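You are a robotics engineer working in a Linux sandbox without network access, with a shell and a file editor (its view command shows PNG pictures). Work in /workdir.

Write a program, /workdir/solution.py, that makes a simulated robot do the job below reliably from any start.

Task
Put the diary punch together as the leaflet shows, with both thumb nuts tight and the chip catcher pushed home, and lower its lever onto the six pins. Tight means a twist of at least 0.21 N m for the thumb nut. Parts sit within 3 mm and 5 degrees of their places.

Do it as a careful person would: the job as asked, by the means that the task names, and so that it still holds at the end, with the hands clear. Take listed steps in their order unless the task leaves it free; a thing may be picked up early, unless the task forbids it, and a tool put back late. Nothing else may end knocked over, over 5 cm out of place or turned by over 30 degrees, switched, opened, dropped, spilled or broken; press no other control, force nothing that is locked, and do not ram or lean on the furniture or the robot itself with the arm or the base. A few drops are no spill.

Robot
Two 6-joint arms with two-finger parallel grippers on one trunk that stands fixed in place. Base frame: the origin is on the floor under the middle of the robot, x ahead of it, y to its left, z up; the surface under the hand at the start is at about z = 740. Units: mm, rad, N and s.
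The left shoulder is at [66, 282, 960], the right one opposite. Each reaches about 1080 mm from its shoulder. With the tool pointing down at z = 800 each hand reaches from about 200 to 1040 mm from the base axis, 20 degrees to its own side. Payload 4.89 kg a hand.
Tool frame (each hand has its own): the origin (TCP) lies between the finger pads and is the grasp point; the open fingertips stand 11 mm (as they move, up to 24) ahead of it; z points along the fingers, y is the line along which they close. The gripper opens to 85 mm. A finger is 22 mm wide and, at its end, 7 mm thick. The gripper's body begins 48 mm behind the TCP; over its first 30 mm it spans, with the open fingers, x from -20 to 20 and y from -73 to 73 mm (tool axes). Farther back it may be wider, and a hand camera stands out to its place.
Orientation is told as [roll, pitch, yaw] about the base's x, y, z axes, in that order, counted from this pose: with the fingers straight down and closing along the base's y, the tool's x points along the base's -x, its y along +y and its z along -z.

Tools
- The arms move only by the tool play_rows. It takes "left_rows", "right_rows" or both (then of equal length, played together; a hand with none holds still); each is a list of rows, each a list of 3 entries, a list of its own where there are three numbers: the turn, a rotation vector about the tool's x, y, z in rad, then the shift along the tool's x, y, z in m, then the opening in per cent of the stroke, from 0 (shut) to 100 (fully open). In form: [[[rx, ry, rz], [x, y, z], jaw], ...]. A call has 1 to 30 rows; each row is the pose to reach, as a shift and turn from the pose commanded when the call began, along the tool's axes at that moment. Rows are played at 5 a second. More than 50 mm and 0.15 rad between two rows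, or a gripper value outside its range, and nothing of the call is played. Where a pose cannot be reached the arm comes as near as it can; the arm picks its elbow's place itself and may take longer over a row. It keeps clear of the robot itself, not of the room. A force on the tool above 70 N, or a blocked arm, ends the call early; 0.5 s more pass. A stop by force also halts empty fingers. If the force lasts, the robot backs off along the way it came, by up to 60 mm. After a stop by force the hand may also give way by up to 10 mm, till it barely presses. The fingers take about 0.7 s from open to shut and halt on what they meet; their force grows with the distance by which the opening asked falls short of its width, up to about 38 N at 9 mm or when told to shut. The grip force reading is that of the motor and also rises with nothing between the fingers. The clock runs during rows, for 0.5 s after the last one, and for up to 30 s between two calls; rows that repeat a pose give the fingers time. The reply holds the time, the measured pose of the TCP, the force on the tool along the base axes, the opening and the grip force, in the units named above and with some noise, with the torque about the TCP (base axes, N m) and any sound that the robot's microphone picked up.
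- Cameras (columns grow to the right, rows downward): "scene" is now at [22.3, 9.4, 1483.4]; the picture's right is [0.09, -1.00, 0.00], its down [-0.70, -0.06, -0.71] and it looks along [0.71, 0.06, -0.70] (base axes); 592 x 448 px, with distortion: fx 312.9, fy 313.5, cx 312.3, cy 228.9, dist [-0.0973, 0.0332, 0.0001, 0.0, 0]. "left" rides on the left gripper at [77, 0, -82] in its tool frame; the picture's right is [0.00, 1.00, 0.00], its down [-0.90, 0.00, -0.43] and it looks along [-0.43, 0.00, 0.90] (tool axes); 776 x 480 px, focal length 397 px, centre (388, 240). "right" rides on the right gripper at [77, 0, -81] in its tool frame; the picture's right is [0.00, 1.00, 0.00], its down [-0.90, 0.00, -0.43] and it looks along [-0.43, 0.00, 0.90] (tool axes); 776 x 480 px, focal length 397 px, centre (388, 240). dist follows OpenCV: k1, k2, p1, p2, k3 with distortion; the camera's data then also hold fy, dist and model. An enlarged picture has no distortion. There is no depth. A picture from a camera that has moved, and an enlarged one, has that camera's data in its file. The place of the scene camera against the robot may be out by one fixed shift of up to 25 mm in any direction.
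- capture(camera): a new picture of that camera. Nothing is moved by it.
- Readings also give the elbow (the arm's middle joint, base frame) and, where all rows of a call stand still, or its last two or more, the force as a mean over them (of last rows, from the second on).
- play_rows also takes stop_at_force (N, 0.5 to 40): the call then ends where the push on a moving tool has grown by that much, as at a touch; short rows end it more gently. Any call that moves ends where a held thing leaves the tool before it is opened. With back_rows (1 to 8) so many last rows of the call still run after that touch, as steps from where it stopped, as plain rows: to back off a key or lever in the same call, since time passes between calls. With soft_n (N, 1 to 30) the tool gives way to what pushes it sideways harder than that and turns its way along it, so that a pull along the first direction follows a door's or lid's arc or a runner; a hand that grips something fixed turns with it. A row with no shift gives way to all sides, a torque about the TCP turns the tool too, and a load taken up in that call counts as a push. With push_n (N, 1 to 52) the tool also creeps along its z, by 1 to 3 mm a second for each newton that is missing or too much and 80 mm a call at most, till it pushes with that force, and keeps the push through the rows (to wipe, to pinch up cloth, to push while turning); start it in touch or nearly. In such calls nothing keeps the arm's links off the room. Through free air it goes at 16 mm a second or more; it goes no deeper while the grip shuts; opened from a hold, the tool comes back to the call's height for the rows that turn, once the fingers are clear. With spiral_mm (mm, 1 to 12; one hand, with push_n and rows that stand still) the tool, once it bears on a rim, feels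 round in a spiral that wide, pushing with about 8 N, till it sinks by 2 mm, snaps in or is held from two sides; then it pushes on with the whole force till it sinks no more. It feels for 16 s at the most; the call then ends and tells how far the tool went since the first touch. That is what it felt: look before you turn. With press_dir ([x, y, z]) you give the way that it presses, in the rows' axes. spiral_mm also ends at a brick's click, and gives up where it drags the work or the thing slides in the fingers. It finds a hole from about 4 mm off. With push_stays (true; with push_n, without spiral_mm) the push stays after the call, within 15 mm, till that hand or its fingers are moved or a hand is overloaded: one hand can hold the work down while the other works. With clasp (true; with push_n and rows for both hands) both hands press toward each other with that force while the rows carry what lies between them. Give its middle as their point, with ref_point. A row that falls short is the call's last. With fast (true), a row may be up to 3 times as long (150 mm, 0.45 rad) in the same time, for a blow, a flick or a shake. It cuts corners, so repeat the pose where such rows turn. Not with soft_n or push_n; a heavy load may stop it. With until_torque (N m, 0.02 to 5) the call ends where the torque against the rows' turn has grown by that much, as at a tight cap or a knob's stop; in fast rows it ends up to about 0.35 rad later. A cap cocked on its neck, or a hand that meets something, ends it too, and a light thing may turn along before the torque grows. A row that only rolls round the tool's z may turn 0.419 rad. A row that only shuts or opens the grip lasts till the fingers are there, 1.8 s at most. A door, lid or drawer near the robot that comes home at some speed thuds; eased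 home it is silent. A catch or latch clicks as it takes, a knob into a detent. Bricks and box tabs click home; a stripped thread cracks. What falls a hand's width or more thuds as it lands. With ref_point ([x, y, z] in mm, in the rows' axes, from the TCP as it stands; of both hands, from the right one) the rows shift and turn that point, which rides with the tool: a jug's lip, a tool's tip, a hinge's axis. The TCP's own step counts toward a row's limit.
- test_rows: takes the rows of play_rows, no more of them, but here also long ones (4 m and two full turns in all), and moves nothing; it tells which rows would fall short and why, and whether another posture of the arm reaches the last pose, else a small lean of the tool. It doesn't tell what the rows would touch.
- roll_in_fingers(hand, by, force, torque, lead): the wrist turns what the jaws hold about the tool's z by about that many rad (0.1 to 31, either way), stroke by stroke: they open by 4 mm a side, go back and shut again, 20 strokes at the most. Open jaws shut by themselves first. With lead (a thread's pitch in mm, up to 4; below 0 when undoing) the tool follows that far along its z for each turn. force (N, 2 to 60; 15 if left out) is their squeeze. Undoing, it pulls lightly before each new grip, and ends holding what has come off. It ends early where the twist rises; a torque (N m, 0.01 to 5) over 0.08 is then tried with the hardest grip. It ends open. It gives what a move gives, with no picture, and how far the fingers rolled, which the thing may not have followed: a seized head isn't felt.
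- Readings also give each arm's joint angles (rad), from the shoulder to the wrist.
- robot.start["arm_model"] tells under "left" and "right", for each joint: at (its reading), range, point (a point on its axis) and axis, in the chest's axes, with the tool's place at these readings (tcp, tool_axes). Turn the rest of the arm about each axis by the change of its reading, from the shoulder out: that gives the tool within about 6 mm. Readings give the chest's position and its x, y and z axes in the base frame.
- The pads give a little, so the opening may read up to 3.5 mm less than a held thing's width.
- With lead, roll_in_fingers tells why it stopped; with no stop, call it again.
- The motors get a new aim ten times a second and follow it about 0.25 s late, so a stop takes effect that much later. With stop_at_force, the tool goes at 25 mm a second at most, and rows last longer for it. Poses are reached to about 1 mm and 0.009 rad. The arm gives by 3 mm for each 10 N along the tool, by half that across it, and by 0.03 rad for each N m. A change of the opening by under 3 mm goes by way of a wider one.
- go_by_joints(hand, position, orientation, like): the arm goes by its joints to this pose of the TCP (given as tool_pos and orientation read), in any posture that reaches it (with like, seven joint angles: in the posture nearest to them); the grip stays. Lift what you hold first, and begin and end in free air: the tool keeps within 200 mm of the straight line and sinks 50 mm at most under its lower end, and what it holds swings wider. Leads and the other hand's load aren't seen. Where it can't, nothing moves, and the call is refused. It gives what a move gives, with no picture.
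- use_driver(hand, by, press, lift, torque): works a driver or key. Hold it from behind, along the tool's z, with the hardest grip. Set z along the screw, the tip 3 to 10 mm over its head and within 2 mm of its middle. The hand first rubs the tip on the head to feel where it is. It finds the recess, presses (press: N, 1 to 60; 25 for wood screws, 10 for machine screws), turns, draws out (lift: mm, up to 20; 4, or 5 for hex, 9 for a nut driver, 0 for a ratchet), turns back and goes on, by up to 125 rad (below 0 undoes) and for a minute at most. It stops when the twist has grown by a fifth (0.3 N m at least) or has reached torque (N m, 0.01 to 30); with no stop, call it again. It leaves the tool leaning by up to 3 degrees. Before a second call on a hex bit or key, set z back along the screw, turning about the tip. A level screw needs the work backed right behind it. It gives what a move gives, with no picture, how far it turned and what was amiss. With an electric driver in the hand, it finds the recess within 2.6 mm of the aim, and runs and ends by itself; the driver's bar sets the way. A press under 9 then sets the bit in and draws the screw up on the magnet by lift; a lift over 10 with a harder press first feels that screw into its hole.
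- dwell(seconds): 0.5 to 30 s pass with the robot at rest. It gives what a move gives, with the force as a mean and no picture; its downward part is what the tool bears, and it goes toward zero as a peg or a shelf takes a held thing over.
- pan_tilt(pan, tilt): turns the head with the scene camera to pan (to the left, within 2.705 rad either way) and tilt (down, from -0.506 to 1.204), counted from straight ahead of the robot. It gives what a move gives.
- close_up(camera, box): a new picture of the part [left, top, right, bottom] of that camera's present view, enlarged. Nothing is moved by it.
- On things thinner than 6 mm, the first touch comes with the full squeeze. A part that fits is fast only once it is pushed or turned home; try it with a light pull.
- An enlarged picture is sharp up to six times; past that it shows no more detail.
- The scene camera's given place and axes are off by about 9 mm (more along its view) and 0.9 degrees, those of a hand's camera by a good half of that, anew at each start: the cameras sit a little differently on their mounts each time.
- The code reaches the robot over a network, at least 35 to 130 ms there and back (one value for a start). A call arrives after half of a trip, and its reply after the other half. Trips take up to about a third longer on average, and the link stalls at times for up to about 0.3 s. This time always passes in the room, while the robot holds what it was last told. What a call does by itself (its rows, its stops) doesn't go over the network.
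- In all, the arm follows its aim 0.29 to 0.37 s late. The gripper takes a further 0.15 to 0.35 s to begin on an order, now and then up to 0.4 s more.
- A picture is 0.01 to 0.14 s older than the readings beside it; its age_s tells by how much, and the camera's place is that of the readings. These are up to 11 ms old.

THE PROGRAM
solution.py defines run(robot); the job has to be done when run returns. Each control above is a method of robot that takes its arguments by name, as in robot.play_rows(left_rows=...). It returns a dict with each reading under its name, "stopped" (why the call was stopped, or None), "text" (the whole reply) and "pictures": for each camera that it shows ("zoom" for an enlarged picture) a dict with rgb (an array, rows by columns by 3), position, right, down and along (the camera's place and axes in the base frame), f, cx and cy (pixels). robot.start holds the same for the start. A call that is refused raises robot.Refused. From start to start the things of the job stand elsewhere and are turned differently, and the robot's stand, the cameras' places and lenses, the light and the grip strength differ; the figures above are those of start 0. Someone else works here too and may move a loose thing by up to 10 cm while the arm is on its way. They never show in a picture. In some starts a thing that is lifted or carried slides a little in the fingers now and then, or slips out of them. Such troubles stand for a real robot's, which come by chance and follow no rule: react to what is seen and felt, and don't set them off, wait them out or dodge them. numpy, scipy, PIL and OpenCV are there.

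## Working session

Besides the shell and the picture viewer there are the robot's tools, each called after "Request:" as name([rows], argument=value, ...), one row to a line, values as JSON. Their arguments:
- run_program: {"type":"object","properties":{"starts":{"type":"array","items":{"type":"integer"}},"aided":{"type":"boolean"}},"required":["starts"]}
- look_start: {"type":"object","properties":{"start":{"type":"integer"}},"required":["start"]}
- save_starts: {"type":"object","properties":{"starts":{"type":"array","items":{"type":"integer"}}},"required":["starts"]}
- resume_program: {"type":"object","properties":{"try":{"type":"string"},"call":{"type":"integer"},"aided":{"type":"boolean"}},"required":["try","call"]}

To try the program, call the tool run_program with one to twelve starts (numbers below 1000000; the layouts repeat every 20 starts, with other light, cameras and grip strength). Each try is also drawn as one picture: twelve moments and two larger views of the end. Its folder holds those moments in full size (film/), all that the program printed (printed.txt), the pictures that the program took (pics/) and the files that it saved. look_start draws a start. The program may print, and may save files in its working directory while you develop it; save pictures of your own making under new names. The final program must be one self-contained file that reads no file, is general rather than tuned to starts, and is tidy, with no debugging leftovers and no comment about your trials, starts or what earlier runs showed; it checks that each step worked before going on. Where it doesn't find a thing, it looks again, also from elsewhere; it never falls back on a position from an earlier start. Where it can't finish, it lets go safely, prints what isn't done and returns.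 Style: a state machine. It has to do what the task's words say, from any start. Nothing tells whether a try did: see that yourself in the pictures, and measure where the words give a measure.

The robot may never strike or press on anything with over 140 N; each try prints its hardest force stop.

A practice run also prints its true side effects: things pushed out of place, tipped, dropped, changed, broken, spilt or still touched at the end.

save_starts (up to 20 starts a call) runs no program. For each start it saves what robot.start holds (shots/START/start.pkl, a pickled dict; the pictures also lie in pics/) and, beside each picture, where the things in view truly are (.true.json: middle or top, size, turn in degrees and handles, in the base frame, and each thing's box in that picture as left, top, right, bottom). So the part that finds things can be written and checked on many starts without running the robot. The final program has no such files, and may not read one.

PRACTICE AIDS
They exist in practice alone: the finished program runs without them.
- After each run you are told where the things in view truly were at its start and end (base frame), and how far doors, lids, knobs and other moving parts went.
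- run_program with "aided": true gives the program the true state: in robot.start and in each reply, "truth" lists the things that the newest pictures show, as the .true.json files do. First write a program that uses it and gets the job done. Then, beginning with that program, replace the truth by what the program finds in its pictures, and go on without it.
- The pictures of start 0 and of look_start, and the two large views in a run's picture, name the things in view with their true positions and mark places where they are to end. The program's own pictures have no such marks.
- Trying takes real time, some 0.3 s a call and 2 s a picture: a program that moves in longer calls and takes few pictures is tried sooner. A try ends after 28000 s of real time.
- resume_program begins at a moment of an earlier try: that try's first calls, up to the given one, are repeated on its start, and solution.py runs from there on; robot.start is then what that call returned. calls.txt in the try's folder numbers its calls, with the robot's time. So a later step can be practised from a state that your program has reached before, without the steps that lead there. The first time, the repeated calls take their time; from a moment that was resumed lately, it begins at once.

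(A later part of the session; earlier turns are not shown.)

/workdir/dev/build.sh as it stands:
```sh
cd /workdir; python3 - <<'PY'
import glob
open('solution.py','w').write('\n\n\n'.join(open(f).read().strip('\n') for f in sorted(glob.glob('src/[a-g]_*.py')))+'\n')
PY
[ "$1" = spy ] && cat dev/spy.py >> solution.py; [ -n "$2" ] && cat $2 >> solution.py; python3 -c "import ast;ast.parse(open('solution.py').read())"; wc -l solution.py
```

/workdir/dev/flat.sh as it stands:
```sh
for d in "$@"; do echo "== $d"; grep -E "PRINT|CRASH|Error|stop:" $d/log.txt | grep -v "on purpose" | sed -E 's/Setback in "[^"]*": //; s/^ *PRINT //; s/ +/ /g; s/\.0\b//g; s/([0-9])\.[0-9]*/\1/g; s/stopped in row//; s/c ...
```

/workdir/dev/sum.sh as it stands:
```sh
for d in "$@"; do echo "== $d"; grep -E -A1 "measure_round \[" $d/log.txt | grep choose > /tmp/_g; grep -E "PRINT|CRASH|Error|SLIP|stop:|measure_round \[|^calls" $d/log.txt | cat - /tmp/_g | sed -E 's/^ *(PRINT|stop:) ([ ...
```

Request:
run_program(starts=[56,57,58,59,60,61,62,63,64,65,66,67], aided=true)

```text
start 56: the program ran to its end; ended at 821 s after 424 calls; force stops 0; side effects: none; picture: runs/032_start56/film.png
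truly, at the start (base frame, mm): chip catcher middle [654.0, 270.0, 750.0], turned -107.0 degrees; die plate middle [890.0, 290.0, 756.0], turned -90.0 degrees; pin guide middle [799.0, 337.0, 750.0], turned -102.0 degrees; punch pin middle [810.0, -130.0, 768.0], turned -90.0 degrees; punch pin middle [810.0, -170.0, 768.0], turned -90.0 degrees; punch pin middle [810.0, -210.0, 768.0], turned -90.0 degrees; punch pin middle [860.0, -130.0, 768.0], turned -90.0 degrees; punch pin middle [860.0, -170.0, 768.0], turned -90.0 degrees; punch pin middle [860.0, -210.0, 768.0], turned -90.0 degrees; thumb nut middle [751.0, -129.0, 749.0], turned -104.0 degrees; thumb nut middle [764.0, -243.0, 749.0], turned -119.0 degrees; diary punch lever middle [940.0, 50.0, 927.0], turned to 125.0 degrees (shut 0.0, open 125.0)
truly, at the end (base frame, mm): chip catcher middle [796.0, 49.0, 756.0], turned -90.0 degrees; die plate middle [815.0, 49.0, 780.0], turned -90.0 degrees; pin guide middle [816.0, 50.0, 795.0], turned -90.0 degrees; punch pin middle [816.0, 3.0, 812.0], turned -88.0 degrees; punch pin middle [815.0, 79.0, 812.0], turned -89.0 degrees; punch pin middle [815.0, 40.0, 812.0], turned -89.0 degrees; punch pin middle [815.0, 97.0, 812.0], turned -90.0 degrees; punch pin middle [815.0, 59.0, 812.0], turned -89.0 degrees; punch pin middle [816.0, 21.0, 812.0], turned -84.0 degrees; thumb nut middle [815.0, -28.0, 814.0], turned -128.0 degrees; thumb nut middle [815.0, 128.0, 814.0], turned -158.0 degrees
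truly, parts that move: diary punch lever turns from 0 (shut) to 125 (open) degrees: 125 at the start, -0 to 125 on the way, -0 at the end

start 57: the program ran to its end; ended at 821 s after 414 calls; force stops 0; side effects: none; picture: runs/032_start57/film.png
truly, at the start (base frame, mm): chip catcher middle [660.0, 266.0, 750.0], turned -91.0 degrees; die plate middle [890.0, 290.0, 756.0], turned -90.0 degrees; pin guide middle [815.0, 292.0, 750.0], turned -97.0 degrees; punch pin middle [810.0, -130.0, 768.0], turned -90.0 degrees; punch pin middle [810.0, -170.0, 768.0], turned -90.0 degrees; punch pin middle [810.0, -210.0, 768.0], turned -90.0 degrees; punch pin middle [860.0, -130.0, 768.0], turned -90.0 degrees; punch pin middle [860.0, -170.0, 768.0], turned -90.0 degrees; punch pin middle [860.0, -210.0, 768.0], turned -90.0 degrees; thumb nut middle [638.0, -26.0, 749.0], turned -121.0 degrees; thumb nut middle [741.0, -111.0, 749.0], turned -93.0 degrees; diary punch lever middle [940.0, 50.0, 927.0], turned to 125.0 degrees (shut 0.0, open 125.0)
truly, at the end (base frame, mm): chip catcher middle [796.0, 50.0, 756.0], turned -90.0 degrees; die plate middle [815.0, 49.0, 780.0], turned -90.0 degrees; pin guide middle [815.0, 50.0, 795.0], turned -90.0 degrees; punch pin middle [815.0, 97.0, 812.0], turned -90.0 degrees; punch pin middle [816.0, 59.0, 812.0], turned -90.0 degrees; punch pin middle [815.0, 21.0, 812.0], turned -90.0 degrees; punch pin middle [816.0, 78.0, 812.0], turned -91.0 degrees; punch pin middle [815.0, 40.0, 812.0], turned -81.0 degrees; punch pin middle [815.0, 2.0, 812.0], turned -91.0 degrees; thumb nut middle [815.0, 128.0, 814.0], turned -150.0 degrees; thumb nut middle [815.0, -28.0, 814.0], turned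 -115.0 degrees
truly, parts that move: diary punch lever turns from 0 (shut) to 125 (open) degrees: 125 at the start, -0 to 125 on the way, -0 at the end

start 58: the program ran to its end; ended at 791 s after 379 calls; force stops 0; side effects: none; picture: runs/032_start58/film.png
truly, at the start (base frame, mm): chip catcher middle [691.0, 288.0, 750.0], turned -79.0 degrees; die plate middle [890.0, 290.0, 756.0], turned -90.0 degrees; pin guide middle [813.0, 266.0, 750.0], turned -77.0 degrees; punch pin middle [810.0, -130.0, 768.0], turned -90.0 degrees; punch pin middle [810.0, -170.0, 768.0], turned -90.0 degrees; punch pin middle [810.0, -210.0, 768.0], turned -90.0 degrees; punch pin middle [860.0, -130.0, 768.0], turned -90.0 degrees; punch pin middle [860.0, -170.0, 768.0], turned -90.0 degrees; punch pin middle [860.0, -210.0, 768.0], turned -90.0 degrees; thumb nut middle [699.0, -95.0, 749.0], turned -110.0 degrees; thumb nut middle [670.0, -201.0, 749.0], turned -123.0 degrees; diary punch lever middle [940.0, 50.0, 927.0], turned to 125.0 degrees (shut 0.0, open 125.0)
truly, at the end (base frame, mm): chip catcher middle [796.0, 51.0, 756.0], turned -90.0 degrees; die plate middle [815.0, 50.0, 780.0], turned -90.0 degrees; pin guide middle [816.0, 50.0, 795.0], turned -90.0 degrees; punch pin middle [816.0, 98.0, 812.0], turned -90.0 degrees; punch pin middle [815.0, 60.0, 812.0], turned -90.0 degrees; punch pin middle [816.0, 21.0, 812.0], turned -86.0 degrees; punch pin middle [816.0, 78.0, 812.0], turned -81.0 degrees; punch pin middle [815.0, 41.0, 812.0], turned -82.0 degrees; punch pin middle [816.0, 2.0, 812.0], turned -90.0 degrees; thumb nut middle [815.0, -28.0, 814.0], turned -138.0 degrees; thumb nut middle [815.0, 128.0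, 814.0], turned -154.0 degrees
truly, parts that move: diary punch lever turns from 0 (shut) to 125 (open) degrees: 125 at the start, -0 to 125 on the way, -0 at the end

start 59: the program ran to its end; ended at 731 s after 371 calls; force stops 0; side effects: none; picture: runs/032_start59/film.png
truly, at the start (base frame, mm): chip catcher middle [678.0, 288.0, 750.0], turned -91.0 degrees; die plate middle [890.0, 290.0, 756.0], turned -90.0 degrees; pin guide middle [778.0, 332.0, 750.0], turned -88.0 degrees; punch pin middle [810.0, -130.0, 768.0], turned -90.0 degrees; punch pin middle [810.0, -170.0, 768.0], turned -90.0 degrees; punch pin middle [810.0, -210.0, 768.0], turned -90.0 degrees; punch pin middle [860.0, -130.0, 768.0], turned -90.0 degrees; punch pin middle [860.0, -170.0, 768.0], turned -90.0 degrees; punch pin middle [860.0, -210.0, 768.0], turned -90.0 degrees; thumb nut middle [610.0, -87.0, 749.0], turned -78.0 degrees; thumb nut middle [732.0, -94.0, 749.0], turned -111.0 degrees
truly, at the end (base frame, mm): chip catcher middle [796.0, 50.0, 756.0], turned -90.0 degrees; die plate middle [815.0, 49.0, 780.0], turned -90.0 degrees; pin guide middle [816.0, 49.0, 795.0], turned -90.0 degrees; punch pin middle [815.0, 97.0, 812.0], turned -90.0 degrees; punch pin middle [815.0, 59.0, 812.0], turned -82.0 degrees; punch pin middle [816.0, 21.0, 812.0], turned -90.0 degrees; punch pin middle [816.0, 78.0, 812.0], turned -89.0 degrees; punch pin middle [815.0, 40.0, 812.0], turned -90.0 degrees; punch pin middle [815.0, 2.0, 812.0], turned -90.0 degrees; thumb nut middle [815.0, 128.0, 814.0], turned -115.0 degrees; thumb nut middle [815.0, -28.0, 814.0], turned -138.0 degrees
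truly, parts that move: diary punch lever turns from 0 (shut) to 125 (open) degrees: 125 at the start, -0 to 125 on the way, -0 at the end

start 60: the program ran to its end; ended at 814 s after 374 calls; force stops 0; side effects: none; picture: runs/032_start60/film.png
truly, at the start (base frame, mm): chip catcher middle [644.0, 289.0, 750.0], turned -89.0 degrees; die plate middle [890.0, 290.0, 756.0], turned -90.0 degrees; pin guide middle [807.0, 318.0, 750.0], turned -93.0 degrees; punch pin middle [810.0, -130.0, 768.0], turned -90.0 degrees; punch pin middle [810.0, -170.0, 768.0], turned -90.0 degrees; punch pin middle [810.0, -210.0, 768.0], turned -90.0 degrees; punch pin middle [860.0, -130.0, 768.0], turned -90.0 degrees; punch pin middle [860.0, -170.0, 768.0], turned -90.0 degrees; punch pin middle [860.0, -210.0, 768.0], turned -90.0 degrees; thumb nut middle [725.0, -141.0, 749.0], turned -58.0 degrees; thumb nut middle [635.0, -128.0, 749.0], turned -127.0 degrees
truly, at the end (base frame, mm): chip catcher middle [796.0, 49.0, 756.0], turned -90.0 degrees; die plate middle [814.0, 49.0, 780.0], turned -90.0 degrees; pin guide middle [814.0, 49.0, 795.0], turned -90.0 degrees; punch pin middle [814.0, 96.0, 812.0], turned -90.0 degrees; punch pin middle [814.0, 59.0, 812.0], turned -84.0 degrees; punch pin middle [814.0, 21.0, 812.0], turned -81.0 degrees; punch pin middle [814.0, 77.0, 812.0], turned -83.0 degrees; punch pin middle [814.0, 40.0, 812.0], turned -82.0 degrees; punch pin middle [814.0, 1.0, 812.0], turned -90.0 degrees; thumb nut middle [815.0, -28.0, 814.0], turned -82.0 degrees; thumb nut middle [815.0, 128.0, 814.0], turned -156.0 degrees
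truly, parts that move: diary punch lever turns from 0 (shut) to 125 (open) degrees: 125 at the start, -0 to 125 on the way, -0 at the end

start 61: the program ran to its end; ended at 769 s after 404 calls; force stops 0; side effects: none; picture: runs/032_start61/film.png
truly, at the start (base frame, mm): chip catcher middle [698.0, 257.0, 750.0], turned -73.0 degrees; die plate middle [890.0, 290.0, 756.0], turned -90.0 degrees; pin guide middle [810.0, 328.0, 750.0], turned -85.0 degrees; punch pin middle [810.0, -130.0, 768.0], turned -90.0 degrees; punch pin middle [810.0, -170.0, 768.0], turned -90.0 degrees; punch pin middle [810.0, -210.0, 768.0], turned -90.0 degrees; punch pin middle [860.0, -130.0, 768.0], turned -90.0 degrees; punch pin middle [860.0, -170.0, 768.0], turned -90.0 degrees; punch pin middle [860.0, -210.0, 768.0], turned -90.0 degrees; thumb nut middle [654.0, -42.0, 749.0], turned -72.0 degrees; thumb nut middle [711.0, -109.0, 749.0], turned -125.0 degrees; diary punch lever middle [940.0, 50.0, 927.0], turned to 125.0 degrees (shut 0.0, open 125.0)
truly, at the end (base frame, mm): chip catcher middle [796.0, 50.0, 756.0], turned -90.0 degrees; die plate middle [815.0, 49.0, 780.0], turned -90.0 degrees; pin guide middle [815.0, 49.0, 795.0], turned -90.0 degrees; punch pin middle [815.0, 97.0, 812.0], turned -90.0 degrees; punch pin middle [815.0, 59.0, 812.0], turned -90.0 degrees; punch pin middle [815.0, 21.0, 812.0], turned -80.0 degrees; punch pin middle [815.0, 78.0, 812.0], turned -90.0 degrees; punch pin middle [815.0, 39.0, 812.0], turned -90.0 degrees; punch pin middle [815.0, 1.0, 812.0], turned -90.0 degrees; thumb nut middle [815.0, -28.0, 814.0], turned -99.0 degrees; thumb nut middle [815.0, 128.0, 814.0], turned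 -155.0 degrees
truly, parts that move: diary punch lever turns from 0 (shut) to 125 (open) degrees: 125 at the start, -0 to 125 on the way, -0 at the end

start 62: the program ran to its end; ended at 769 s after 370 calls; force stops 0; side effects: none; picture: runs/032_start62/film.png
truly, at the start (base frame, mm): chip catcher middle [705.0, 292.0, 750.0], turned -61.0 degrees; die plate middle [890.0, 290.0, 756.0], turned -90.0 degrees; pin guide middle [817.0, 294.0, 750.0], turned -87.0 degrees; punch pin middle [810.0, -130.0, 768.0], turned -90.0 degrees; punch pin middle [810.0, -170.0, 768.0], turned -90.0 degrees; punch pin middle [810.0, -210.0, 768.0], turned -90.0 degrees; punch pin middle [860.0, -130.0, 768.0], turned -90.0 degrees; punch pin middle [860.0, -170.0, 768.0], turned -90.0 degrees; punch pin middle [860.0, -210.0, 768.0], turned -90.0 degrees; thumb nut middle [732.0, -145.0, 749.0], turned -80.0 degrees; thumb nut middle [791.0, -255.0, 749.0], turned -90.0 degrees; diary punch lever middle [940.0, 50.0, 927.0], turned to 125.0 degrees (shut 0.0, open 125.0)
truly, at the end (base frame, mm): chip catcher middle [796.0, 50.0, 756.0], turned -90.0 degrees; die plate middle [815.0, 50.0, 780.0], turned -90.0 degrees; pin guide middle [815.0, 49.0, 795.0], turned -90.0 degrees; punch pin middle [815.0, 97.0, 812.0], turned -90.0 degrees; punch pin middle [815.0, 59.0, 812.0], turned -90.0 degrees; punch pin middle [815.0, 21.0, 812.0], turned -90.0 degrees; punch pin middle [815.0, 78.0, 812.0], turned -86.0 degrees; punch pin middle [815.0, 40.0, 812.0], turned -90.0 degrees; punch pin middle [814.0, 1.0, 812.0], turned -82.0 degrees; thumb nut middle [815.0, -28.0, 814.0], turned -106.0 degrees; thumb nut middle [815.0, 128.0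, 814.0], turned -161.0 degrees
truly, parts that move: diary punch lever turns from 0 (shut) to 125 (open) degrees: 125 at the start, -0 to 125 on the way, -0 at the end

start 63: the program ran to its end; ended at 761 s after 387 calls; force stops 0; side effects: none; picture: runs/032_start63/film.png
truly, at the start (base frame, mm): chip catcher middle [638.0, 232.0, 750.0], turned -98.0 degrees; die plate middle [888.0, 285.0, 756.0], turned -92.0 degrees; pin guide middle [803.0, 333.0, 750.0], turned -103.0 degrees; punch pin middle [810.0, -130.0, 768.0], turned -90.0 degrees; punch pin middle [810.0, -170.0, 768.0], turned -90.0 degrees; punch pin middle [810.0, -210.0, 768.0], turned -90.0 degrees; punch pin middle [860.0, -130.0, 768.0], turned -90.0 degrees; punch pin middle [860.0, -170.0, 768.0], turned -90.0 degrees; punch pin middle [860.0, -210.0, 768.0], turned -90.0 degrees; thumb nut middle [664.0, -128.0, 749.0], turned -91.0 degrees; thumb nut middle [788.0, -261.0, 749.0], turned -58.0 degrees; diary punch lever middle [940.0, 50.0, 927.0], turned to 125.0 degrees (shut 0.0, open 125.0)
truly, at the end (base frame, mm): chip catcher middle [796.0, 49.0, 756.0], turned -90.0 degrees; die plate middle [815.0, 49.0, 780.0], turned -90.0 degrees; pin guide middle [815.0, 49.0, 795.0], turned -90.0 degrees; punch pin middle [815.0, 97.0, 812.0], turned -82.0 degrees; punch pin middle [815.0, 59.0, 812.0], turned -89.0 degrees; punch pin middle [815.0, 20.0, 812.0], turned -86.0 degrees; punch pin middle [814.0, 78.0, 812.0], turned -112.0 degrees; punch pin middle [815.0, 40.0, 812.0], turned -89.0 degrees; punch pin middle [815.0, 2.0, 812.0], turned -90.0 degrees; thumb nut middle [815.0, -28.0, 814.0], turned -119.0 degrees; thumb nut middle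 [815.0, 128.0, 814.0], turned -121.0 degrees
truly, parts that move: diary punch lever turns from 0 (shut) to 125 (open) degrees: 125 at the start, -0 to 125 on the way, -0 at the end

start 64: the program ran to its end; ended at 730 s after 377 calls; force stops 0; side effects: none; picture: runs/032_start64/film.png
truly, at the start (base frame, mm): chip catcher middle [677.0, 234.0, 750.0], turned -93.0 degrees; die plate middle [890.0, 290.0, 756.0], turned -90.0 degrees; pin guide middle [817.0, 302.0, 750.0], turned -78.0 degrees; punch pin middle [810.0, -130.0, 768.0], turned -90.0 degrees; punch pin middle [810.0, -170.0, 768.0], turned -90.0 degrees; punch pin middle [810.0, -210.0, 768.0], turned -90.0 degrees; punch pin middle [860.0, -130.0, 768.0], turned -90.0 degrees; punch pin middle [860.0, -170.0, 768.0], turned -90.0 degrees; punch pin middle [860.0, -210.0, 768.0], turned -90.0 degrees; thumb nut middle [622.0, -110.0, 749.0], turned -83.0 degrees; thumb nut middle [662.0, -170.0, 749.0], turned -123.0 degrees; diary punch lever middle [940.0, 50.0, 927.0], turned to 125.0 degrees (shut 0.0, open 125.0)
truly, at the end (base frame, mm): chip catcher middle [796.0, 50.0, 756.0], turned -90.0 degrees; die plate middle [815.0, 49.0, 780.0], turned -90.0 degrees; pin guide middle [815.0, 50.0, 795.0], turned -90.0 degrees; punch pin middle [815.0, 98.0, 812.0], turned -90.0 degrees; punch pin middle [815.0, 59.0, 812.0], turned -90.0 degrees; punch pin middle [815.0, 21.0, 812.0], turned -90.0 degrees; punch pin middle [815.0, 79.0, 812.0], turned -90.0 degrees; punch pin middle [815.0, 40.0, 812.0], turned -91.0 degrees; punch pin middle [815.0, 3.0, 812.0], turned -90.0 degrees; thumb nut middle [815.0, -28.0, 814.0], turned -110.0 degrees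; thumb nut middle [815.0, 128.0, 814.0], turned -156.0 degrees
truly, parts that move: diary punch lever turns from 0 (shut) to 125 (open) degrees: 125 at the start, -0 to 125 on the way, -0 at the end

start 65: the program ran to its end; ended at 729 s after 371 calls; force stops 0; side effects: none; picture: runs/032_start65/film.png
truly, at the start (base frame, mm): chip catcher middle [677.0, 245.0, 750.0], turned -86.0 degrees; die plate middle [890.0, 290.0, 756.0], turned -90.0 degrees; pin guide middle [808.0, 337.0, 750.0], turned -86.0 degrees; punch pin middle [810.0, -130.0, 768.0], turned -90.0 degrees; punch pin middle [810.0, -170.0, 768.0], turned -90.0 degrees; punch pin middle [810.0, -210.0, 768.0], turned -90.0 degrees; punch pin middle [860.0, -130.0, 768.0], turned -90.0 degrees; punch pin middle [860.0, -170.0, 768.0], turned -90.0 degrees; punch pin middle [860.0, -210.0, 768.0], turned -90.0 degrees; thumb nut middle [644.0, -25.0, 749.0], turned -123.0 degrees; thumb nut middle [646.0, -184.0, 749.0], turned -97.0 degrees
truly, at the end (base frame, mm): chip catcher middle [796.0, 50.0, 756.0], turned -90.0 degrees; die plate middle [815.0, 50.0, 780.0], turned -90.0 degrees; pin guide middle [815.0, 49.0, 795.0], turned -90.0 degrees; punch pin middle [815.0, 96.0, 812.0], turned -84.0 degrees; punch pin middle [814.0, 59.0, 812.0], turned -91.0 degrees; punch pin middle [815.0, 21.0, 812.0], turned -89.0 degrees; punch pin middle [815.0, 78.0, 812.0], turned -90.0 degrees; punch pin middle [815.0, 40.0, 812.0], turned -91.0 degrees; punch pin middle [815.0, 2.0, 812.0], turned -90.0 degrees; thumb nut middle [815.0, -28.0, 814.0], turned -159.0 degrees; thumb nut middle [815.0, 128.0, 814.0], turned -127.0 degrees
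truly, parts that move: diary punch lever turns from 0 (shut) to 125 (open) degrees: 125 at the start, -0 to 125 on the way, -0 at the end

start 66: the program ran to its end; ended at 751 s after 371 calls; force stops 0; side effects: none; picture: runs/032_start66/film.png
truly, at the start (base frame, mm): chip catcher middle [649.0, 267.0, 750.0], turned -110.0 degrees; die plate middle [890.0, 290.0, 756.0], turned -90.0 degrees; pin guide middle [788.0, 288.0, 750.0], turned -97.0 degrees; punch pin middle [810.0, -130.0, 768.0], turned -90.0 degrees; punch pin middle [810.0, -170.0, 768.0], turned -90.0 degrees; punch pin middle [810.0, -210.0, 768.0], turned -90.0 degrees; punch pin middle [860.0, -130.0, 768.0], turned -90.0 degrees; punch pin middle [860.0, -170.0, 768.0], turned -90.0 degrees; punch pin middle [860.0, -210.0, 768.0], turned -90.0 degrees; thumb nut middle [643.0, -83.0, 749.0], turned -129.0 degrees; thumb nut middle [613.0, -175.0, 749.0], turned -60.0 degrees
truly, at the end (base frame, mm): chip catcher middle [796.0, 49.0, 756.0], turned -90.0 degrees; die plate middle [815.0, 49.0, 780.0], turned -90.0 degrees; pin guide middle [815.0, 50.0, 795.0], turned -90.0 degrees; punch pin middle [815.0, 98.0, 812.0], turned -90.0 degrees; punch pin middle [815.0, 60.0, 812.0], turned -91.0 degrees; punch pin middle [815.0, 22.0, 812.0], turned -81.0 degrees; punch pin middle [815.0, 79.0, 812.0], turned -90.0 degrees; punch pin middle [815.0, 41.0, 812.0], turned -90.0 degrees; punch pin middle [815.0, 3.0, 812.0], turned -90.0 degrees; thumb nut middle [815.0, -28.0, 814.0], turned -154.0 degrees; thumb nut middle [815.0, 128.0, 814.0], turned -88.0 degrees
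truly, parts that move: diary punch lever turns from 0 (shut) to 125 (open) degrees: 125 at the start, -0 to 125 on the way, -0 at the end

start 67: the program ran to its end; ended at 804 s after 394 calls; force stops 0; side effects: none; picture: runs/032_start67/film.png
truly, at the start (base frame, mm): chip catcher middle [685.0, 265.0, 750.0], turned -97.0 degrees; die plate middle [889.0, 293.0, 756.0], turned -89.0 degrees; pin guide middle [805.0, 272.0, 750.0], turned -71.0 degrees; punch pin middle [810.0, -130.0, 768.0], turned -90.0 degrees; punch pin middle [810.0, -170.0, 768.0], turned -90.0 degrees; punch pin middle [810.0, -210.0, 768.0], turned -90.0 degrees; punch pin middle [860.0, -130.0, 768.0], turned -90.0 degrees; punch pin middle [860.0, -170.0, 768.0], turned -90.0 degrees; punch pin middle [860.0, -210.0, 768.0], turned -90.0 degrees; thumb nut middle [670.0, -145.0, 749.0], turned -68.0 degrees; thumb nut middle [702.0, -218.0, 749.0], turned -102.0 degrees; diary punch lever middle [940.0, 50.0, 927.0], turned to 125.0 degrees (shut 0.0, open 125.0)
truly, at the end (base frame, mm): chip catcher middle [796.0, 49.0, 756.0], turned -90.0 degrees; die plate middle [815.0, 49.0, 780.0], turned -90.0 degrees; pin guide middle [815.0, 49.0, 795.0], turned -90.0 degrees; punch pin middle [815.0, 96.0, 812.0], turned -90.0 degrees; punch pin middle [815.0, 59.0, 812.0], turned -90.0 degrees; punch pin middle [815.0, 21.0, 812.0], turned -91.0 degrees; punch pin middle [815.0, 78.0, 812.0], turned -91.0 degrees; punch pin middle [815.0, 39.0, 812.0], turned -90.0 degrees; punch pin middle [815.0, 1.0, 812.0], turned -91.0 degrees; thumb nut middle [815.0, -28.0, 814.0], turned -92.0 degrees; thumb nut middle [815.0, 128.0, 814.0], turned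 -116.0 degrees
truly, parts that move: diary punch lever turns from 0 (shut) to 125 (open) degrees: 125 at the start, -0 to 125 on the way, -0 at the end
```

```bash
cd /workdir; for d in runs/032_*; do n=$(basename $d); mkdir -p data/$n; cp -r $d/* data/$n/ 2>/dev/null; done; ls data/032_start56; sh dev/sum.sh data/032_start*; grep -h twist_nut data/032_*/log.txt | awk '{printf "%s ", $3}'; cp -r src src_032; du -sh data runs; df -h . | tail -1
```

```text
calls.txt
film
film.png
log.txt
meta.pkl
pics
printed.txt
solution.py
== data/032_start56
calls 424 cpu 33.05644455
161.4 stop:  2 (left hand): it sank and bears again, or is held from two sides
204.9 SLIP [815.8, -27.5, 836.3] 25.6 9
322.5 SLIP [814.9, -28.4, 834.8] 26.9 9
697.1 stop:  2 (right hand): it sank and bears again, or is held from two sides
716.6 grasp right yaw 1.57 1.57 lean 0.35 w 12 cost 0.0 reach 130 83
716.6 meas (([ 810. , -130.2, 767.8]), [0.0, 0.0, 1.0]) 
761.3 stop:  2 (right hand): it sank and bears again, or is held from two sides
821.0 PRINT The punch is together and its lever is down.
== data/032_start57
calls 414 cpu 18.681150388000002
76.1 PRINT the part slipped out of the fingers.
76.1 SLIP [639.4, 57.5, 808.7] 0.3 15
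110.4 PRINT the part slipped out of the fingers.
110.4 SLIP [643.6, 50.5, 799.6] 0.1 11
821.4 PRINT The punch is together and its lever is down.
== data/032_start58
calls 379 cpu 17.86397226
535.9 stop:  2 (right hand): it sank and bears again, or is held from two sides
695.1 stop:  2 (right hand): it sank and bears again, or is held from two sides
729.4 stop:  2 (right hand): it sank and bears again, or is held from two sides
790.5 PRINT The punch is together and its lever is down.
== data/032_start59
calls 371 cpu 15.540230095000002
542.0 stop:  2 (right hand): it sank and bears again, or is held from two sides
646.8 stop:  2 (right hand): it sank and bears again, or is held from two sides
731.3 PRINT The punch is together and its lever is down.
== data/032_start60
calls 374 cpu 17.548170567
164.5 stop:  2 (left hand): it sank and bears again, or is held from two sides
584.4 stop:  2 (right hand): it sank and bears again, or is held from two sides
618.8 stop:  2 (right hand): it sank and bears again, or is held from two sides
752.0 stop:  2 (right hand): it sank and bears again, or is held from two sides
814.4 PRINT The punch is together and its lever is down.
== data/032_start61
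calls 404 cpu 19.161050076000002
70.3 PRINT the chip catcher is no longer where it was seen.
769.1 PRINT The punch is together and its lever is down.
== data/032_start62
calls 370 cpu 15.427847707999998
580.5 stop:  2 (right hand): it sank and bears again, or is held from two sides
769.3 PRINT The punch is together and its lever is down.
== data/032_start63
calls 387 cpu 16.53217665
591.3 stop:  2 (right hand): it sank and bears again, or is held from two sides
627.8 stop:  2 (right hand): it sank and bears again, or is held from two sides
760.6 PRINT The punch is together and its lever is down.
== data/032_start64
calls 377 cpu 15.872591365
643.2 stop:  2 (right hand): it sank and bears again, or is held from two sides
729.5 PRINT The punch is together and its lever is down.
== data/032_start65
calls 371 cpu 17.901888384
530.7 stop:  2 (right hand): it sank and bears again, or is held from two sides
640.6 stop:  2 (right hand): it sank and bears again, or is held from two sides
729.3 PRINT The punch is together and its lever is down.
== data/032_start66
calls 371 cpu 29.195543512
322.9 grasp right yaw 0.50 0.50 lean 0.30 w 27.0 cost 0.0 reach 375 51
322.9 meas (([ 612.8, -175.2, 748.2]), [0.0, 0.0, 1.0]) 
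595.5 stop:  2 (right hand): it sank and bears again, or is held from two sides
750.8 PRINT The punch is together and its lever is down.
== data/032_start67
calls 394 cpu 34.223324099
347.9 PRINT the part slipped out of the fingers.
347.9 SLIP [730.2, -80.6, 838.1] 0.0 21
366.7 grasp right yaw 0.50 0.50 lean 0.30 w 27.0 cost 0.0 reach 289 52
366.7 meas (([ 709.5, -181.1, 749.5]), [0.0, 0.0, 1.0]) 
644.3 stop:  2 (right hand): it sank and bears again, or is held from two sides
738.1 stop:  2 (right hand): it sank and bears again, or is held from two sides
804.3 PRINT The punch is together and its lever is down.
0.41 0.41 0.52 0.5 0.5 0.55 0.45 0.54 0.45 0.5 0.46 0.47 0.46 0.57 0.48 0.63 0.51 0.47 0.58 0.45 0.47 0.45 0.46 0.59 3.7G	data
4.2G	runs
/dev/vda        252G   13G   69G  16% /
```

```bash
cd /workdir; sh dev/build.sh spy dev/x_flat.py
```

```text
1836 solution.py
```

Request:
run_program(starts=[2,4,11,12,6,7,8,9], aided=true)

```text
start 2: the program ran to its end; ended at 863 s after 414 calls; force stops 0; side effects: none; picture: runs/033_start2/film.png
truly, at the start (base frame, mm): chip catcher middle [705.0, 292.0, 750.0], turned -61.0 degrees; die plate middle [890.0, 290.0, 756.0], turned -90.0 degrees; pin guide middle [817.0, 294.0, 750.0], turned -87.0 degrees; punch pin middle [810.0, -130.0, 768.0], turned -90.0 degrees; punch pin middle [810.0, -170.0, 768.0], turned -90.0 degrees; punch pin middle [810.0, -210.0, 768.0], turned -90.0 degrees; punch pin middle [860.0, -130.0, 768.0], turned -90.0 degrees; punch pin middle [860.0, -170.0, 768.0], turned -90.0 degrees; punch pin middle [860.0, -210.0, 768.0], turned -90.0 degrees; thumb nut middle [732.0, -145.0, 749.0], turned -80.0 degrees; thumb nut middle [791.0, -255.0, 749.0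], turned -90.0 degrees; diary punch lever middle [940.0, 50.0, 927.0], turned to 125.0 degrees (shut 0.0, open 125.0)
truly, at the end (base frame, mm): chip catcher middle [794.0, 49.0, 756.0], turned -90.0 degrees; die plate middle [816.0, 49.0, 780.0], turned -90.0 degrees; pin guide middle [814.0, 50.0, 795.0], turned -90.0 degrees; punch pin middle [810.0, -130.0, 768.0], turned -90.0 degrees; punch pin middle [810.0, -170.0, 768.0], turned -90.0 degrees; punch pin middle [810.0, -210.0, 768.0], turned -90.0 degrees; punch pin middle [860.0, -130.0, 768.0], turned -90.0 degrees; punch pin middle [860.0, -170.0, 768.0], turned -90.0 degrees; thumb nut middle [732.0, -145.0, 749.0], turned -80.0 degrees; thumb nut middle [791.0, -255.0, 749.0], turned -90.0 degrees
truly, parts that move: diary punch lever turns from 0 (shut) to 125 (open) degrees: 125 at the start, 125 to 125 on the way, 125 at the end

start 4: the program ran to its end; ended at 835 s after 381 calls; force stops 0; side effects: none; picture: runs/033_start4/film.png
truly, at the start (base frame, mm): chip catcher middle [677.0, 234.0, 750.0], turned -93.0 degrees; die plate middle [890.0, 290.0, 756.0], turned -90.0 degrees; pin guide middle [817.0, 302.0, 750.0], turned -78.0 degrees; punch pin middle [810.0, -130.0, 768.0], turned -90.0 degrees; punch pin middle [810.0, -170.0, 768.0], turned -90.0 degrees; punch pin middle [810.0, -210.0, 768.0], turned -90.0 degrees; punch pin middle [860.0, -130.0, 768.0], turned -90.0 degrees; punch pin middle [860.0, -170.0, 768.0], turned -90.0 degrees; punch pin middle [860.0, -210.0, 768.0], turned -90.0 degrees; thumb nut middle [622.0, -110.0, 749.0], turned -83.0 degrees; thumb nut middle [662.0, -169.0, 749.0], turned -123.0 degrees
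truly, at the end (base frame, mm): chip catcher middle [792.0, 50.0, 756.0], turned -90.0 degrees; die plate middle [816.0, 50.0, 780.0], turned -90.0 degrees; pin guide middle [816.0, 50.0, 795.0], turned 90.0 degrees; punch pin middle [810.0, -130.0, 768.0], turned -90.0 degrees; punch pin middle [810.0, -170.0, 768.0], turned -90.0 degrees; punch pin middle [810.0, -210.0, 768.0], turned -90.0 degrees; punch pin middle [860.0, -130.0, 768.0], turned -90.0 degrees; punch pin middle [860.0, -170.0, 768.0], turned -90.0 degrees; thumb nut middle [622.0, -110.0, 749.0], turned -83.0 degrees; thumb nut middle [662.0, -169.0, 749.0], turned -123.0 degrees
truly, parts that move: diary punch lever turns from 0 (shut) to 125 (open) degrees: 125 at the start, 125 to 125 on the way, 125 at the end

start 11: the program ran to its end; ended at 725 s after 340 calls; force stops 0; side effects: none; picture: runs/033_start11/film.png
truly, at the start (base frame, mm): chip catcher middle [677.0, 279.0, 750.0], turned -107.0 degrees; die plate middle [890.0, 290.0, 756.0], turned -90.0 degrees; pin guide middle [791.0, 279.0, 750.0], turned -102.0 degrees; punch pin middle [810.0, -130.0, 768.0], turned -90.0 degrees; punch pin middle [810.0, -170.0, 768.0], turned -90.0 degrees; punch pin middle [810.0, -210.0, 768.0], turned -90.0 degrees; punch pin middle [860.0, -130.0, 768.0], turned -90.0 degrees; punch pin middle [860.0, -170.0, 768.0], turned -90.0 degrees; punch pin middle [860.0, -210.0, 768.0], turned -90.0 degrees; thumb nut middle [764.0, -197.0, 749.0], turned -119.0 degrees; thumb nut middle [711.0, -225.0, 749.0], turned -103.0 degrees; diary punch lever middle [940.0, 50.0, 927.0], turned to 125.0 degrees (shut 0.0, open 125.0)
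truly, at the end (base frame, mm): chip catcher middle [794.0, 49.0, 756.0], turned -89.0 degrees; die plate middle [815.0, 50.0, 780.0], turned -91.0 degrees; pin guide middle [816.0, 49.0, 795.0], turned 90.0 degrees; punch pin middle [810.0, -130.0, 768.0], turned -90.0 degrees; punch pin middle [810.0, -170.0, 768.0], turned -90.0 degrees; punch pin middle [860.0, -130.0, 768.0], turned -90.0 degrees; punch pin middle [860.0, -210.0, 768.0], turned -90.0 degrees; thumb nut middle [764.0, -197.0, 749.0], turned -119.0 degrees; thumb nut middle [711.0, -225.0, 749.0], turned -103.0 degrees
truly, parts that move: diary punch lever turns from 0 (shut) to 125 (open) degrees: 125 at the start, 125 to 125 on the way, 125 at the end

start 12: the program ran to its end; ended at 1573 s after 587 calls; force stops 0; side effects: none; picture: runs/033_start12/film.png
truly, at the start (base frame, mm): chip catcher middle [682.0, 266.0, 750.0], turned -69.0 degrees; die plate middle [890.0, 290.0, 756.0], turned -90.0 degrees; pin guide middle [804.0, 332.0, 750.0], turned -79.0 degrees; punch pin middle [810.0, -130.0, 768.0], turned -90.0 degrees; punch pin middle [810.0, -170.0, 768.0], turned -90.0 degrees; punch pin middle [810.0, -210.0, 768.0], turned -90.0 degrees; punch pin middle [860.0, -130.0, 768.0], turned -90.0 degrees; punch pin middle [860.0, -170.0, 768.0], turned -90.0 degrees; punch pin middle [860.0, -210.0, 768.0], turned -90.0 degrees; thumb nut middle [770.0, -146.0, 749.0], turned -89.0 degrees; thumb nut middle [767.0, -214.0, 749.0], turned -127.0 degrees; diary punch lever middle [940.0, 50.0, 927.0], turned to 125.0 degrees (shut 0.0, open 125.0)
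truly, at the end (base frame, mm): chip catcher middle [793.0, 50.0, 756.0], turned -90.0 degrees; die plate middle [731.0, 114.0, 761.0], turned -85.0 degrees; pin guide middle [804.0, 332.0, 750.0], turned -79.0 degrees; punch pin middle [810.0, -130.0, 768.0], turned -90.0 degrees; punch pin middle [810.0, -170.0, 768.0], turned -90.0 degrees; punch pin middle [810.0, -210.0, 768.0], turned -90.0 degrees; punch pin middle [860.0, -130.0, 768.0], turned -90.0 degrees; punch pin middle [860.0, -170.0, 768.0], turned -90.0 degrees; punch pin middle [860.0, -210.0, 768.0], turned -90.0 degrees; thumb nut middle [770.0, -146.0, 749.0], turned -89.0 degrees; thumb nut middle [767.0, -214.0, 749.0], turned -127.0 degrees
truly, parts that move: diary punch lever turns from 0 (shut) to 125 (open) degrees: 125 at the start, 125 to 125 on the way, 125 at the end

start 6: the program ran to its end; ended at 770 s after 339 calls; force stops 0; side effects: none; picture: runs/033_start6/film.png
truly, at the start (base frame, mm): chip catcher middle [649.0, 267.0, 750.0], turned -110.0 degrees; die plate middle [890.0, 290.0, 756.0], turned -90.0 degrees; pin guide middle [788.0, 288.0, 750.0], turned -97.0 degrees; punch pin middle [810.0, -130.0, 768.0], turned -90.0 degrees; punch pin middle [810.0, -170.0, 768.0], turned -90.0 degrees; punch pin middle [810.0, -210.0, 768.0], turned -90.0 degrees; punch pin middle [860.0, -130.0, 768.0], turned -90.0 degrees; punch pin middle [860.0, -170.0, 768.0], turned -90.0 degrees; punch pin middle [860.0, -210.0, 768.0], turned -90.0 degrees; thumb nut middle [643.0, -83.0, 749.0], turned -129.0 degrees; thumb nut middle [613.0, -175.0, 749.0], turned -60.0 degrees; diary punch lever middle [940.0, 50.0, 927.0], turned to 125.0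 degrees (shut 0.0, open 125.0)
truly, at the end (base frame, mm): chip catcher middle [794.0, 49.0, 756.0], turned -89.0 degrees; die plate middle [816.0, 50.0, 780.0], turned -90.0 degrees; pin guide middle [815.0, 50.0, 795.0], turned -90.0 degrees; punch pin middle [810.0, -130.0, 768.0], turned -90.0 degrees; punch pin middle [860.0, -130.0, 768.0], turned -90.0 degrees; thumb nut middle [643.0, -83.0, 749.0], turned -129.0 degrees; thumb nut middle [613.0, -175.0, 749.0], turned -60.0 degrees
truly, parts that move: diary punch lever turns from 0 (shut) to 125 (open) degrees: 125 at the start, 125 to 125 on the way, 125 at the end

start 7: the program ran to its end; ended at 775 s after 371 calls; force stops 0; side effects: none; picture: runs/033_start7/film.png
truly, at the start (base frame, mm): chip catcher middle [685.0, 265.0, 750.0], turned -97.0 degrees; die plate middle [889.0, 293.0, 756.0], turned -89.0 degrees; pin guide middle [805.0, 272.0, 750.0], turned -71.0 degrees; punch pin middle [810.0, -130.0, 768.0], turned -90.0 degrees; punch pin middle [810.0, -170.0, 768.0], turned -90.0 degrees; punch pin middle [810.0, -210.0, 768.0], turned -90.0 degrees; punch pin middle [860.0, -130.0, 768.0], turned -90.0 degrees; punch pin middle [860.0, -170.0, 768.0], turned -90.0 degrees; punch pin middle [860.0, -210.0, 768.0], turned -90.0 degrees; thumb nut middle [670.0, -145.0, 749.0], turned -68.0 degrees; thumb nut middle [702.0, -218.0, 749.0], turned -102.0 degrees
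truly, at the end (base frame, mm): chip catcher middle [794.0, 48.0, 756.0], turned -90.0 degrees; die plate middle [816.0, 49.0, 780.0], turned -90.0 degrees; pin guide middle [816.0, 49.0, 795.0], turned 90.0 degrees; punch pin middle [810.0, -130.0, 768.0], turned -90.0 degrees; punch pin middle [810.0, -170.0, 768.0], turned -90.0 degrees; punch pin middle [810.0, -210.0, 768.0], turned -90.0 degrees; punch pin middle [860.0, -130.0, 768.0], turned -90.0 degrees; punch pin middle [860.0, -170.0, 768.0], turned -90.0 degrees; punch pin middle [860.0, -210.0, 768.0], turned -90.0 degrees; thumb nut middle [670.0, -145.0, 749.0], turned -68.0 degrees; thumb nut middle [702.0, -218.0, 749.0], turned -102.0 degrees
truly, parts that move: diary punch lever turns from 0 (shut) to 125 (open) degrees: 125 at the start, 125 to 125 on the way, 125 at the end

start 8: the program ran to its end; ended at 1415 s after 530 calls; force stops 0; side effects: none; picture: runs/033_start8/film.png
truly, at the start (base frame, mm): chip catcher middle [693.0, 308.0, 750.0], turned -106.0 degrees; die plate middle [890.0, 290.0, 756.0], turned -90.0 degrees; pin guide middle [803.0, 306.0, 750.0], turned -100.0 degrees; punch pin middle [810.0, -130.0, 768.0], turned -90.0 degrees; punch pin middle [810.0, -170.0, 768.0], turned -90.0 degrees; punch pin middle [810.0, -210.0, 768.0], turned -90.0 degrees; punch pin middle [860.0, -130.0, 768.0], turned -90.0 degrees; punch pin middle [860.0, -170.0, 768.0], turned -90.0 degrees; punch pin middle [860.0, -210.0, 768.0], turned -90.0 degrees; thumb nut middle [606.0, -51.0, 749.0], turned -111.0 degrees; thumb nut middle [714.0, -186.0, 749.0], turned -58.0 degrees; diary punch lever middle [940.0, 50.0, 927.0], turned to 125.0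 degrees (shut 0.0, open 125.0)
truly, at the end (base frame, mm): chip catcher middle [796.0, 50.0, 756.0], turned -90.0 degrees; die plate middle [801.0, 50.0, 791.0], turned -90.0 degrees; pin guide middle [803.0, 306.0, 750.0], turned -101.0 degrees; punch pin middle [810.0, -130.0, 768.0], turned -90.0 degrees; punch pin middle [810.0, -170.0, 768.0], turned -90.0 degrees; punch pin middle [810.0, -210.0, 768.0], turned -90.0 degrees; punch pin middle [860.0, -130.0, 768.0], turned -90.0 degrees; punch pin middle [860.0, -170.0, 768.0], turned -90.0 degrees; punch pin middle [860.0, -210.0, 768.0], turned -90.0 degrees; thumb nut middle [606.0, -51.0, 749.0], turned -111.0 degrees; thumb nut middle [714.0, -186.0, 749.0], turned -58.0 degrees
truly, parts that move: diary punch lever turns from 0 (shut) to 125 (open) degrees: 125 at the start, 125 to 125 on the way, 125 at the end

start 9: the program ran to its end; ended at 681 s after 319 calls; force stops 0; side effects: none; picture: runs/033_start9/film.png
truly, at the start (base frame, mm): chip catcher middle [699.0, 251.0, 750.0], turned -86.0 degrees; die plate middle [890.0, 290.0, 756.0], turned -90.0 degrees; pin guide middle [815.0, 317.0, 750.0], turned -97.0 degrees; punch pin middle [810.0, -130.0, 768.0], turned -90.0 degrees; punch pin middle [810.0, -170.0, 768.0], turned -90.0 degrees; punch pin middle [810.0, -210.0, 768.0], turned -90.0 degrees; punch pin middle [860.0, -130.0, 768.0], turned -90.0 degrees; punch pin middle [860.0, -170.0, 768.0], turned -90.0 degrees; punch pin middle [860.0, -210.0, 768.0], turned -90.0 degrees; thumb nut middle [634.0, -5.0, 749.0], turned -83.0 degrees; thumb nut middle [739.0, -261.0, 749.0], turned -59.0 degrees
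truly, at the end (base frame, mm): chip catcher middle [793.0, 51.0, 756.0], turned -90.0 degrees; die plate middle [815.0, 49.0, 780.0], turned -90.0 degrees; pin guide middle [816.0, 50.0, 795.0], turned -90.0 degrees; punch pin middle [810.0, -130.0, 768.0], turned -90.0 degrees; punch pin middle [810.0, -170.0, 768.0], turned -90.0 degrees; punch pin middle [810.0, -210.0, 768.0], turned -90.0 degrees; punch pin middle [860.0, -130.0, 768.0], turned -90.0 degrees; thumb nut middle [634.0, -5.0, 749.0], turned -83.0 degrees; thumb nut middle [739.0, -261.0, 749.0], turned -59.0 degrees
truly, parts that move: diary punch lever turns from 0 (shut) to 125 (open) degrees: 125 at the start, 125 to 125 on the way, 125 at the end
```

```bash
cd /workdir; for d in runs/033_*; do n=$(basename $d); mkdir -p data/$n; cp -r $d/* data/$n/ 2>/dev/null; done; sh dev/flat.sh data/033_start12 data/033_start8; for s in 2 4 6 9; do grep -E "push_home|see chip" data/033_start$s/log.txt | head -12 | tail -4 | cut -c1-150; done
```

```text
== data/033_start12
79 DROP cat 640 94 803|98 FLAT 675 96 754 -83 7 675 97 754 -83 8|153 DROP die 789 73 890|175 FLAT 728 138 750 -117 1 729 138 750 -117 180|189 DROP die 728 138 850|211 FLAT 727 138 749 -111 1 727 138 750 -111 180|224 DROP die 726 139 850|246 FLAT 728 138 749 -114 1 728 138 750 -114 180|260 DROP die 760 84 858|594 FLAT none 731 114 761 -85 90 731 114 761 -85 90|594 no loose die is to be seen.|1573 Not done: lay the die on; lay the guide on; set the thumb nuts on the |
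== data/033_start8
77 DROP cat 646 197 805|96 FLAT 684 231 750 -101 1 685 232 750 -101 0|144 DROP die 814 169 889|166 FLAT 845 188 768 -86 15 845 188 769 -86 165|181 DROP die 782 49 879|203 FLAT 792 87 779 -93 5 792 88 780 -93 180|216 DROP die 782 49 863|465 FLAT none 801 50 791 -90 90 801 50 791 -90 90|465 no loose die is to be seen.|1414 Not done: lay the die on; lay the guide on; set the thumb nuts on the |
   124.3 push_home True [-0.6 -0.2  1.5] [-1.2  0.  -0.2]
    see chip catcher 1 [806.9  50.  745.9] d [-0.1  0.2 -0.3] 0.0 sup [0.99] err [-0.1 -0.  -0.1] tilt 0
   385.6 push_home True [-0.2 -0.6  0.6] [-0.2  0.6 -0.4]
   855.0 push_home True [-0.4 -0.4  0.3] [-0.3 -0.1 -1.3]
   127.2 push_home True [-0.6  0.1  1.6] [-1.2  0.2 -1.1]
    see chip catcher 1 [806.   50.  746.4] d [-0.8 -0.1 -0.5] 0.1 sup [0.99] err [0.  0.  0.4] tilt 0
   392.2 push_home True [-0.   0.5 -0. ] [ 0.4 -0.7 -3.8]
   826.2 push_home True [ 0.7 -0.2  0.5] [ 0.1  1.  -1.5]
   131.5 push_home True [-0.5  0.2  0.9] [-0.9  0.1 -0.6]
    see chip catcher 1 [807.   49.7 745.8] d [-0.1 -0.  -0.5] 0.1 sup [0.99] err [ 0.  -0.3 -0.2] tilt 0
   422.1 push_home True [0.5 0.1 0.9] [ 0.3  0.8 -2.5]
   760.8 push_home True [ 0.1 -0.1  0.5] [-0.4 -0.1 -2.2]
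   129.4 push_home True [-0.6  0.5  1.3] [-0.9 -0.5 -0.3]
    see chip catcher 1 [806.8  50.1 745.5] d [-0.1  0.6 -0.3] 0.0 sup [0.99] err [-0.2  0.1 -0.5] tilt 0
   370.9 push_home True [ 0.8 -0.2  0.5] [-1.   1.1 -2. ]
   672.8 push_home True [0.7 0.  0.6] [ 0.2  0.  -1.6]
```

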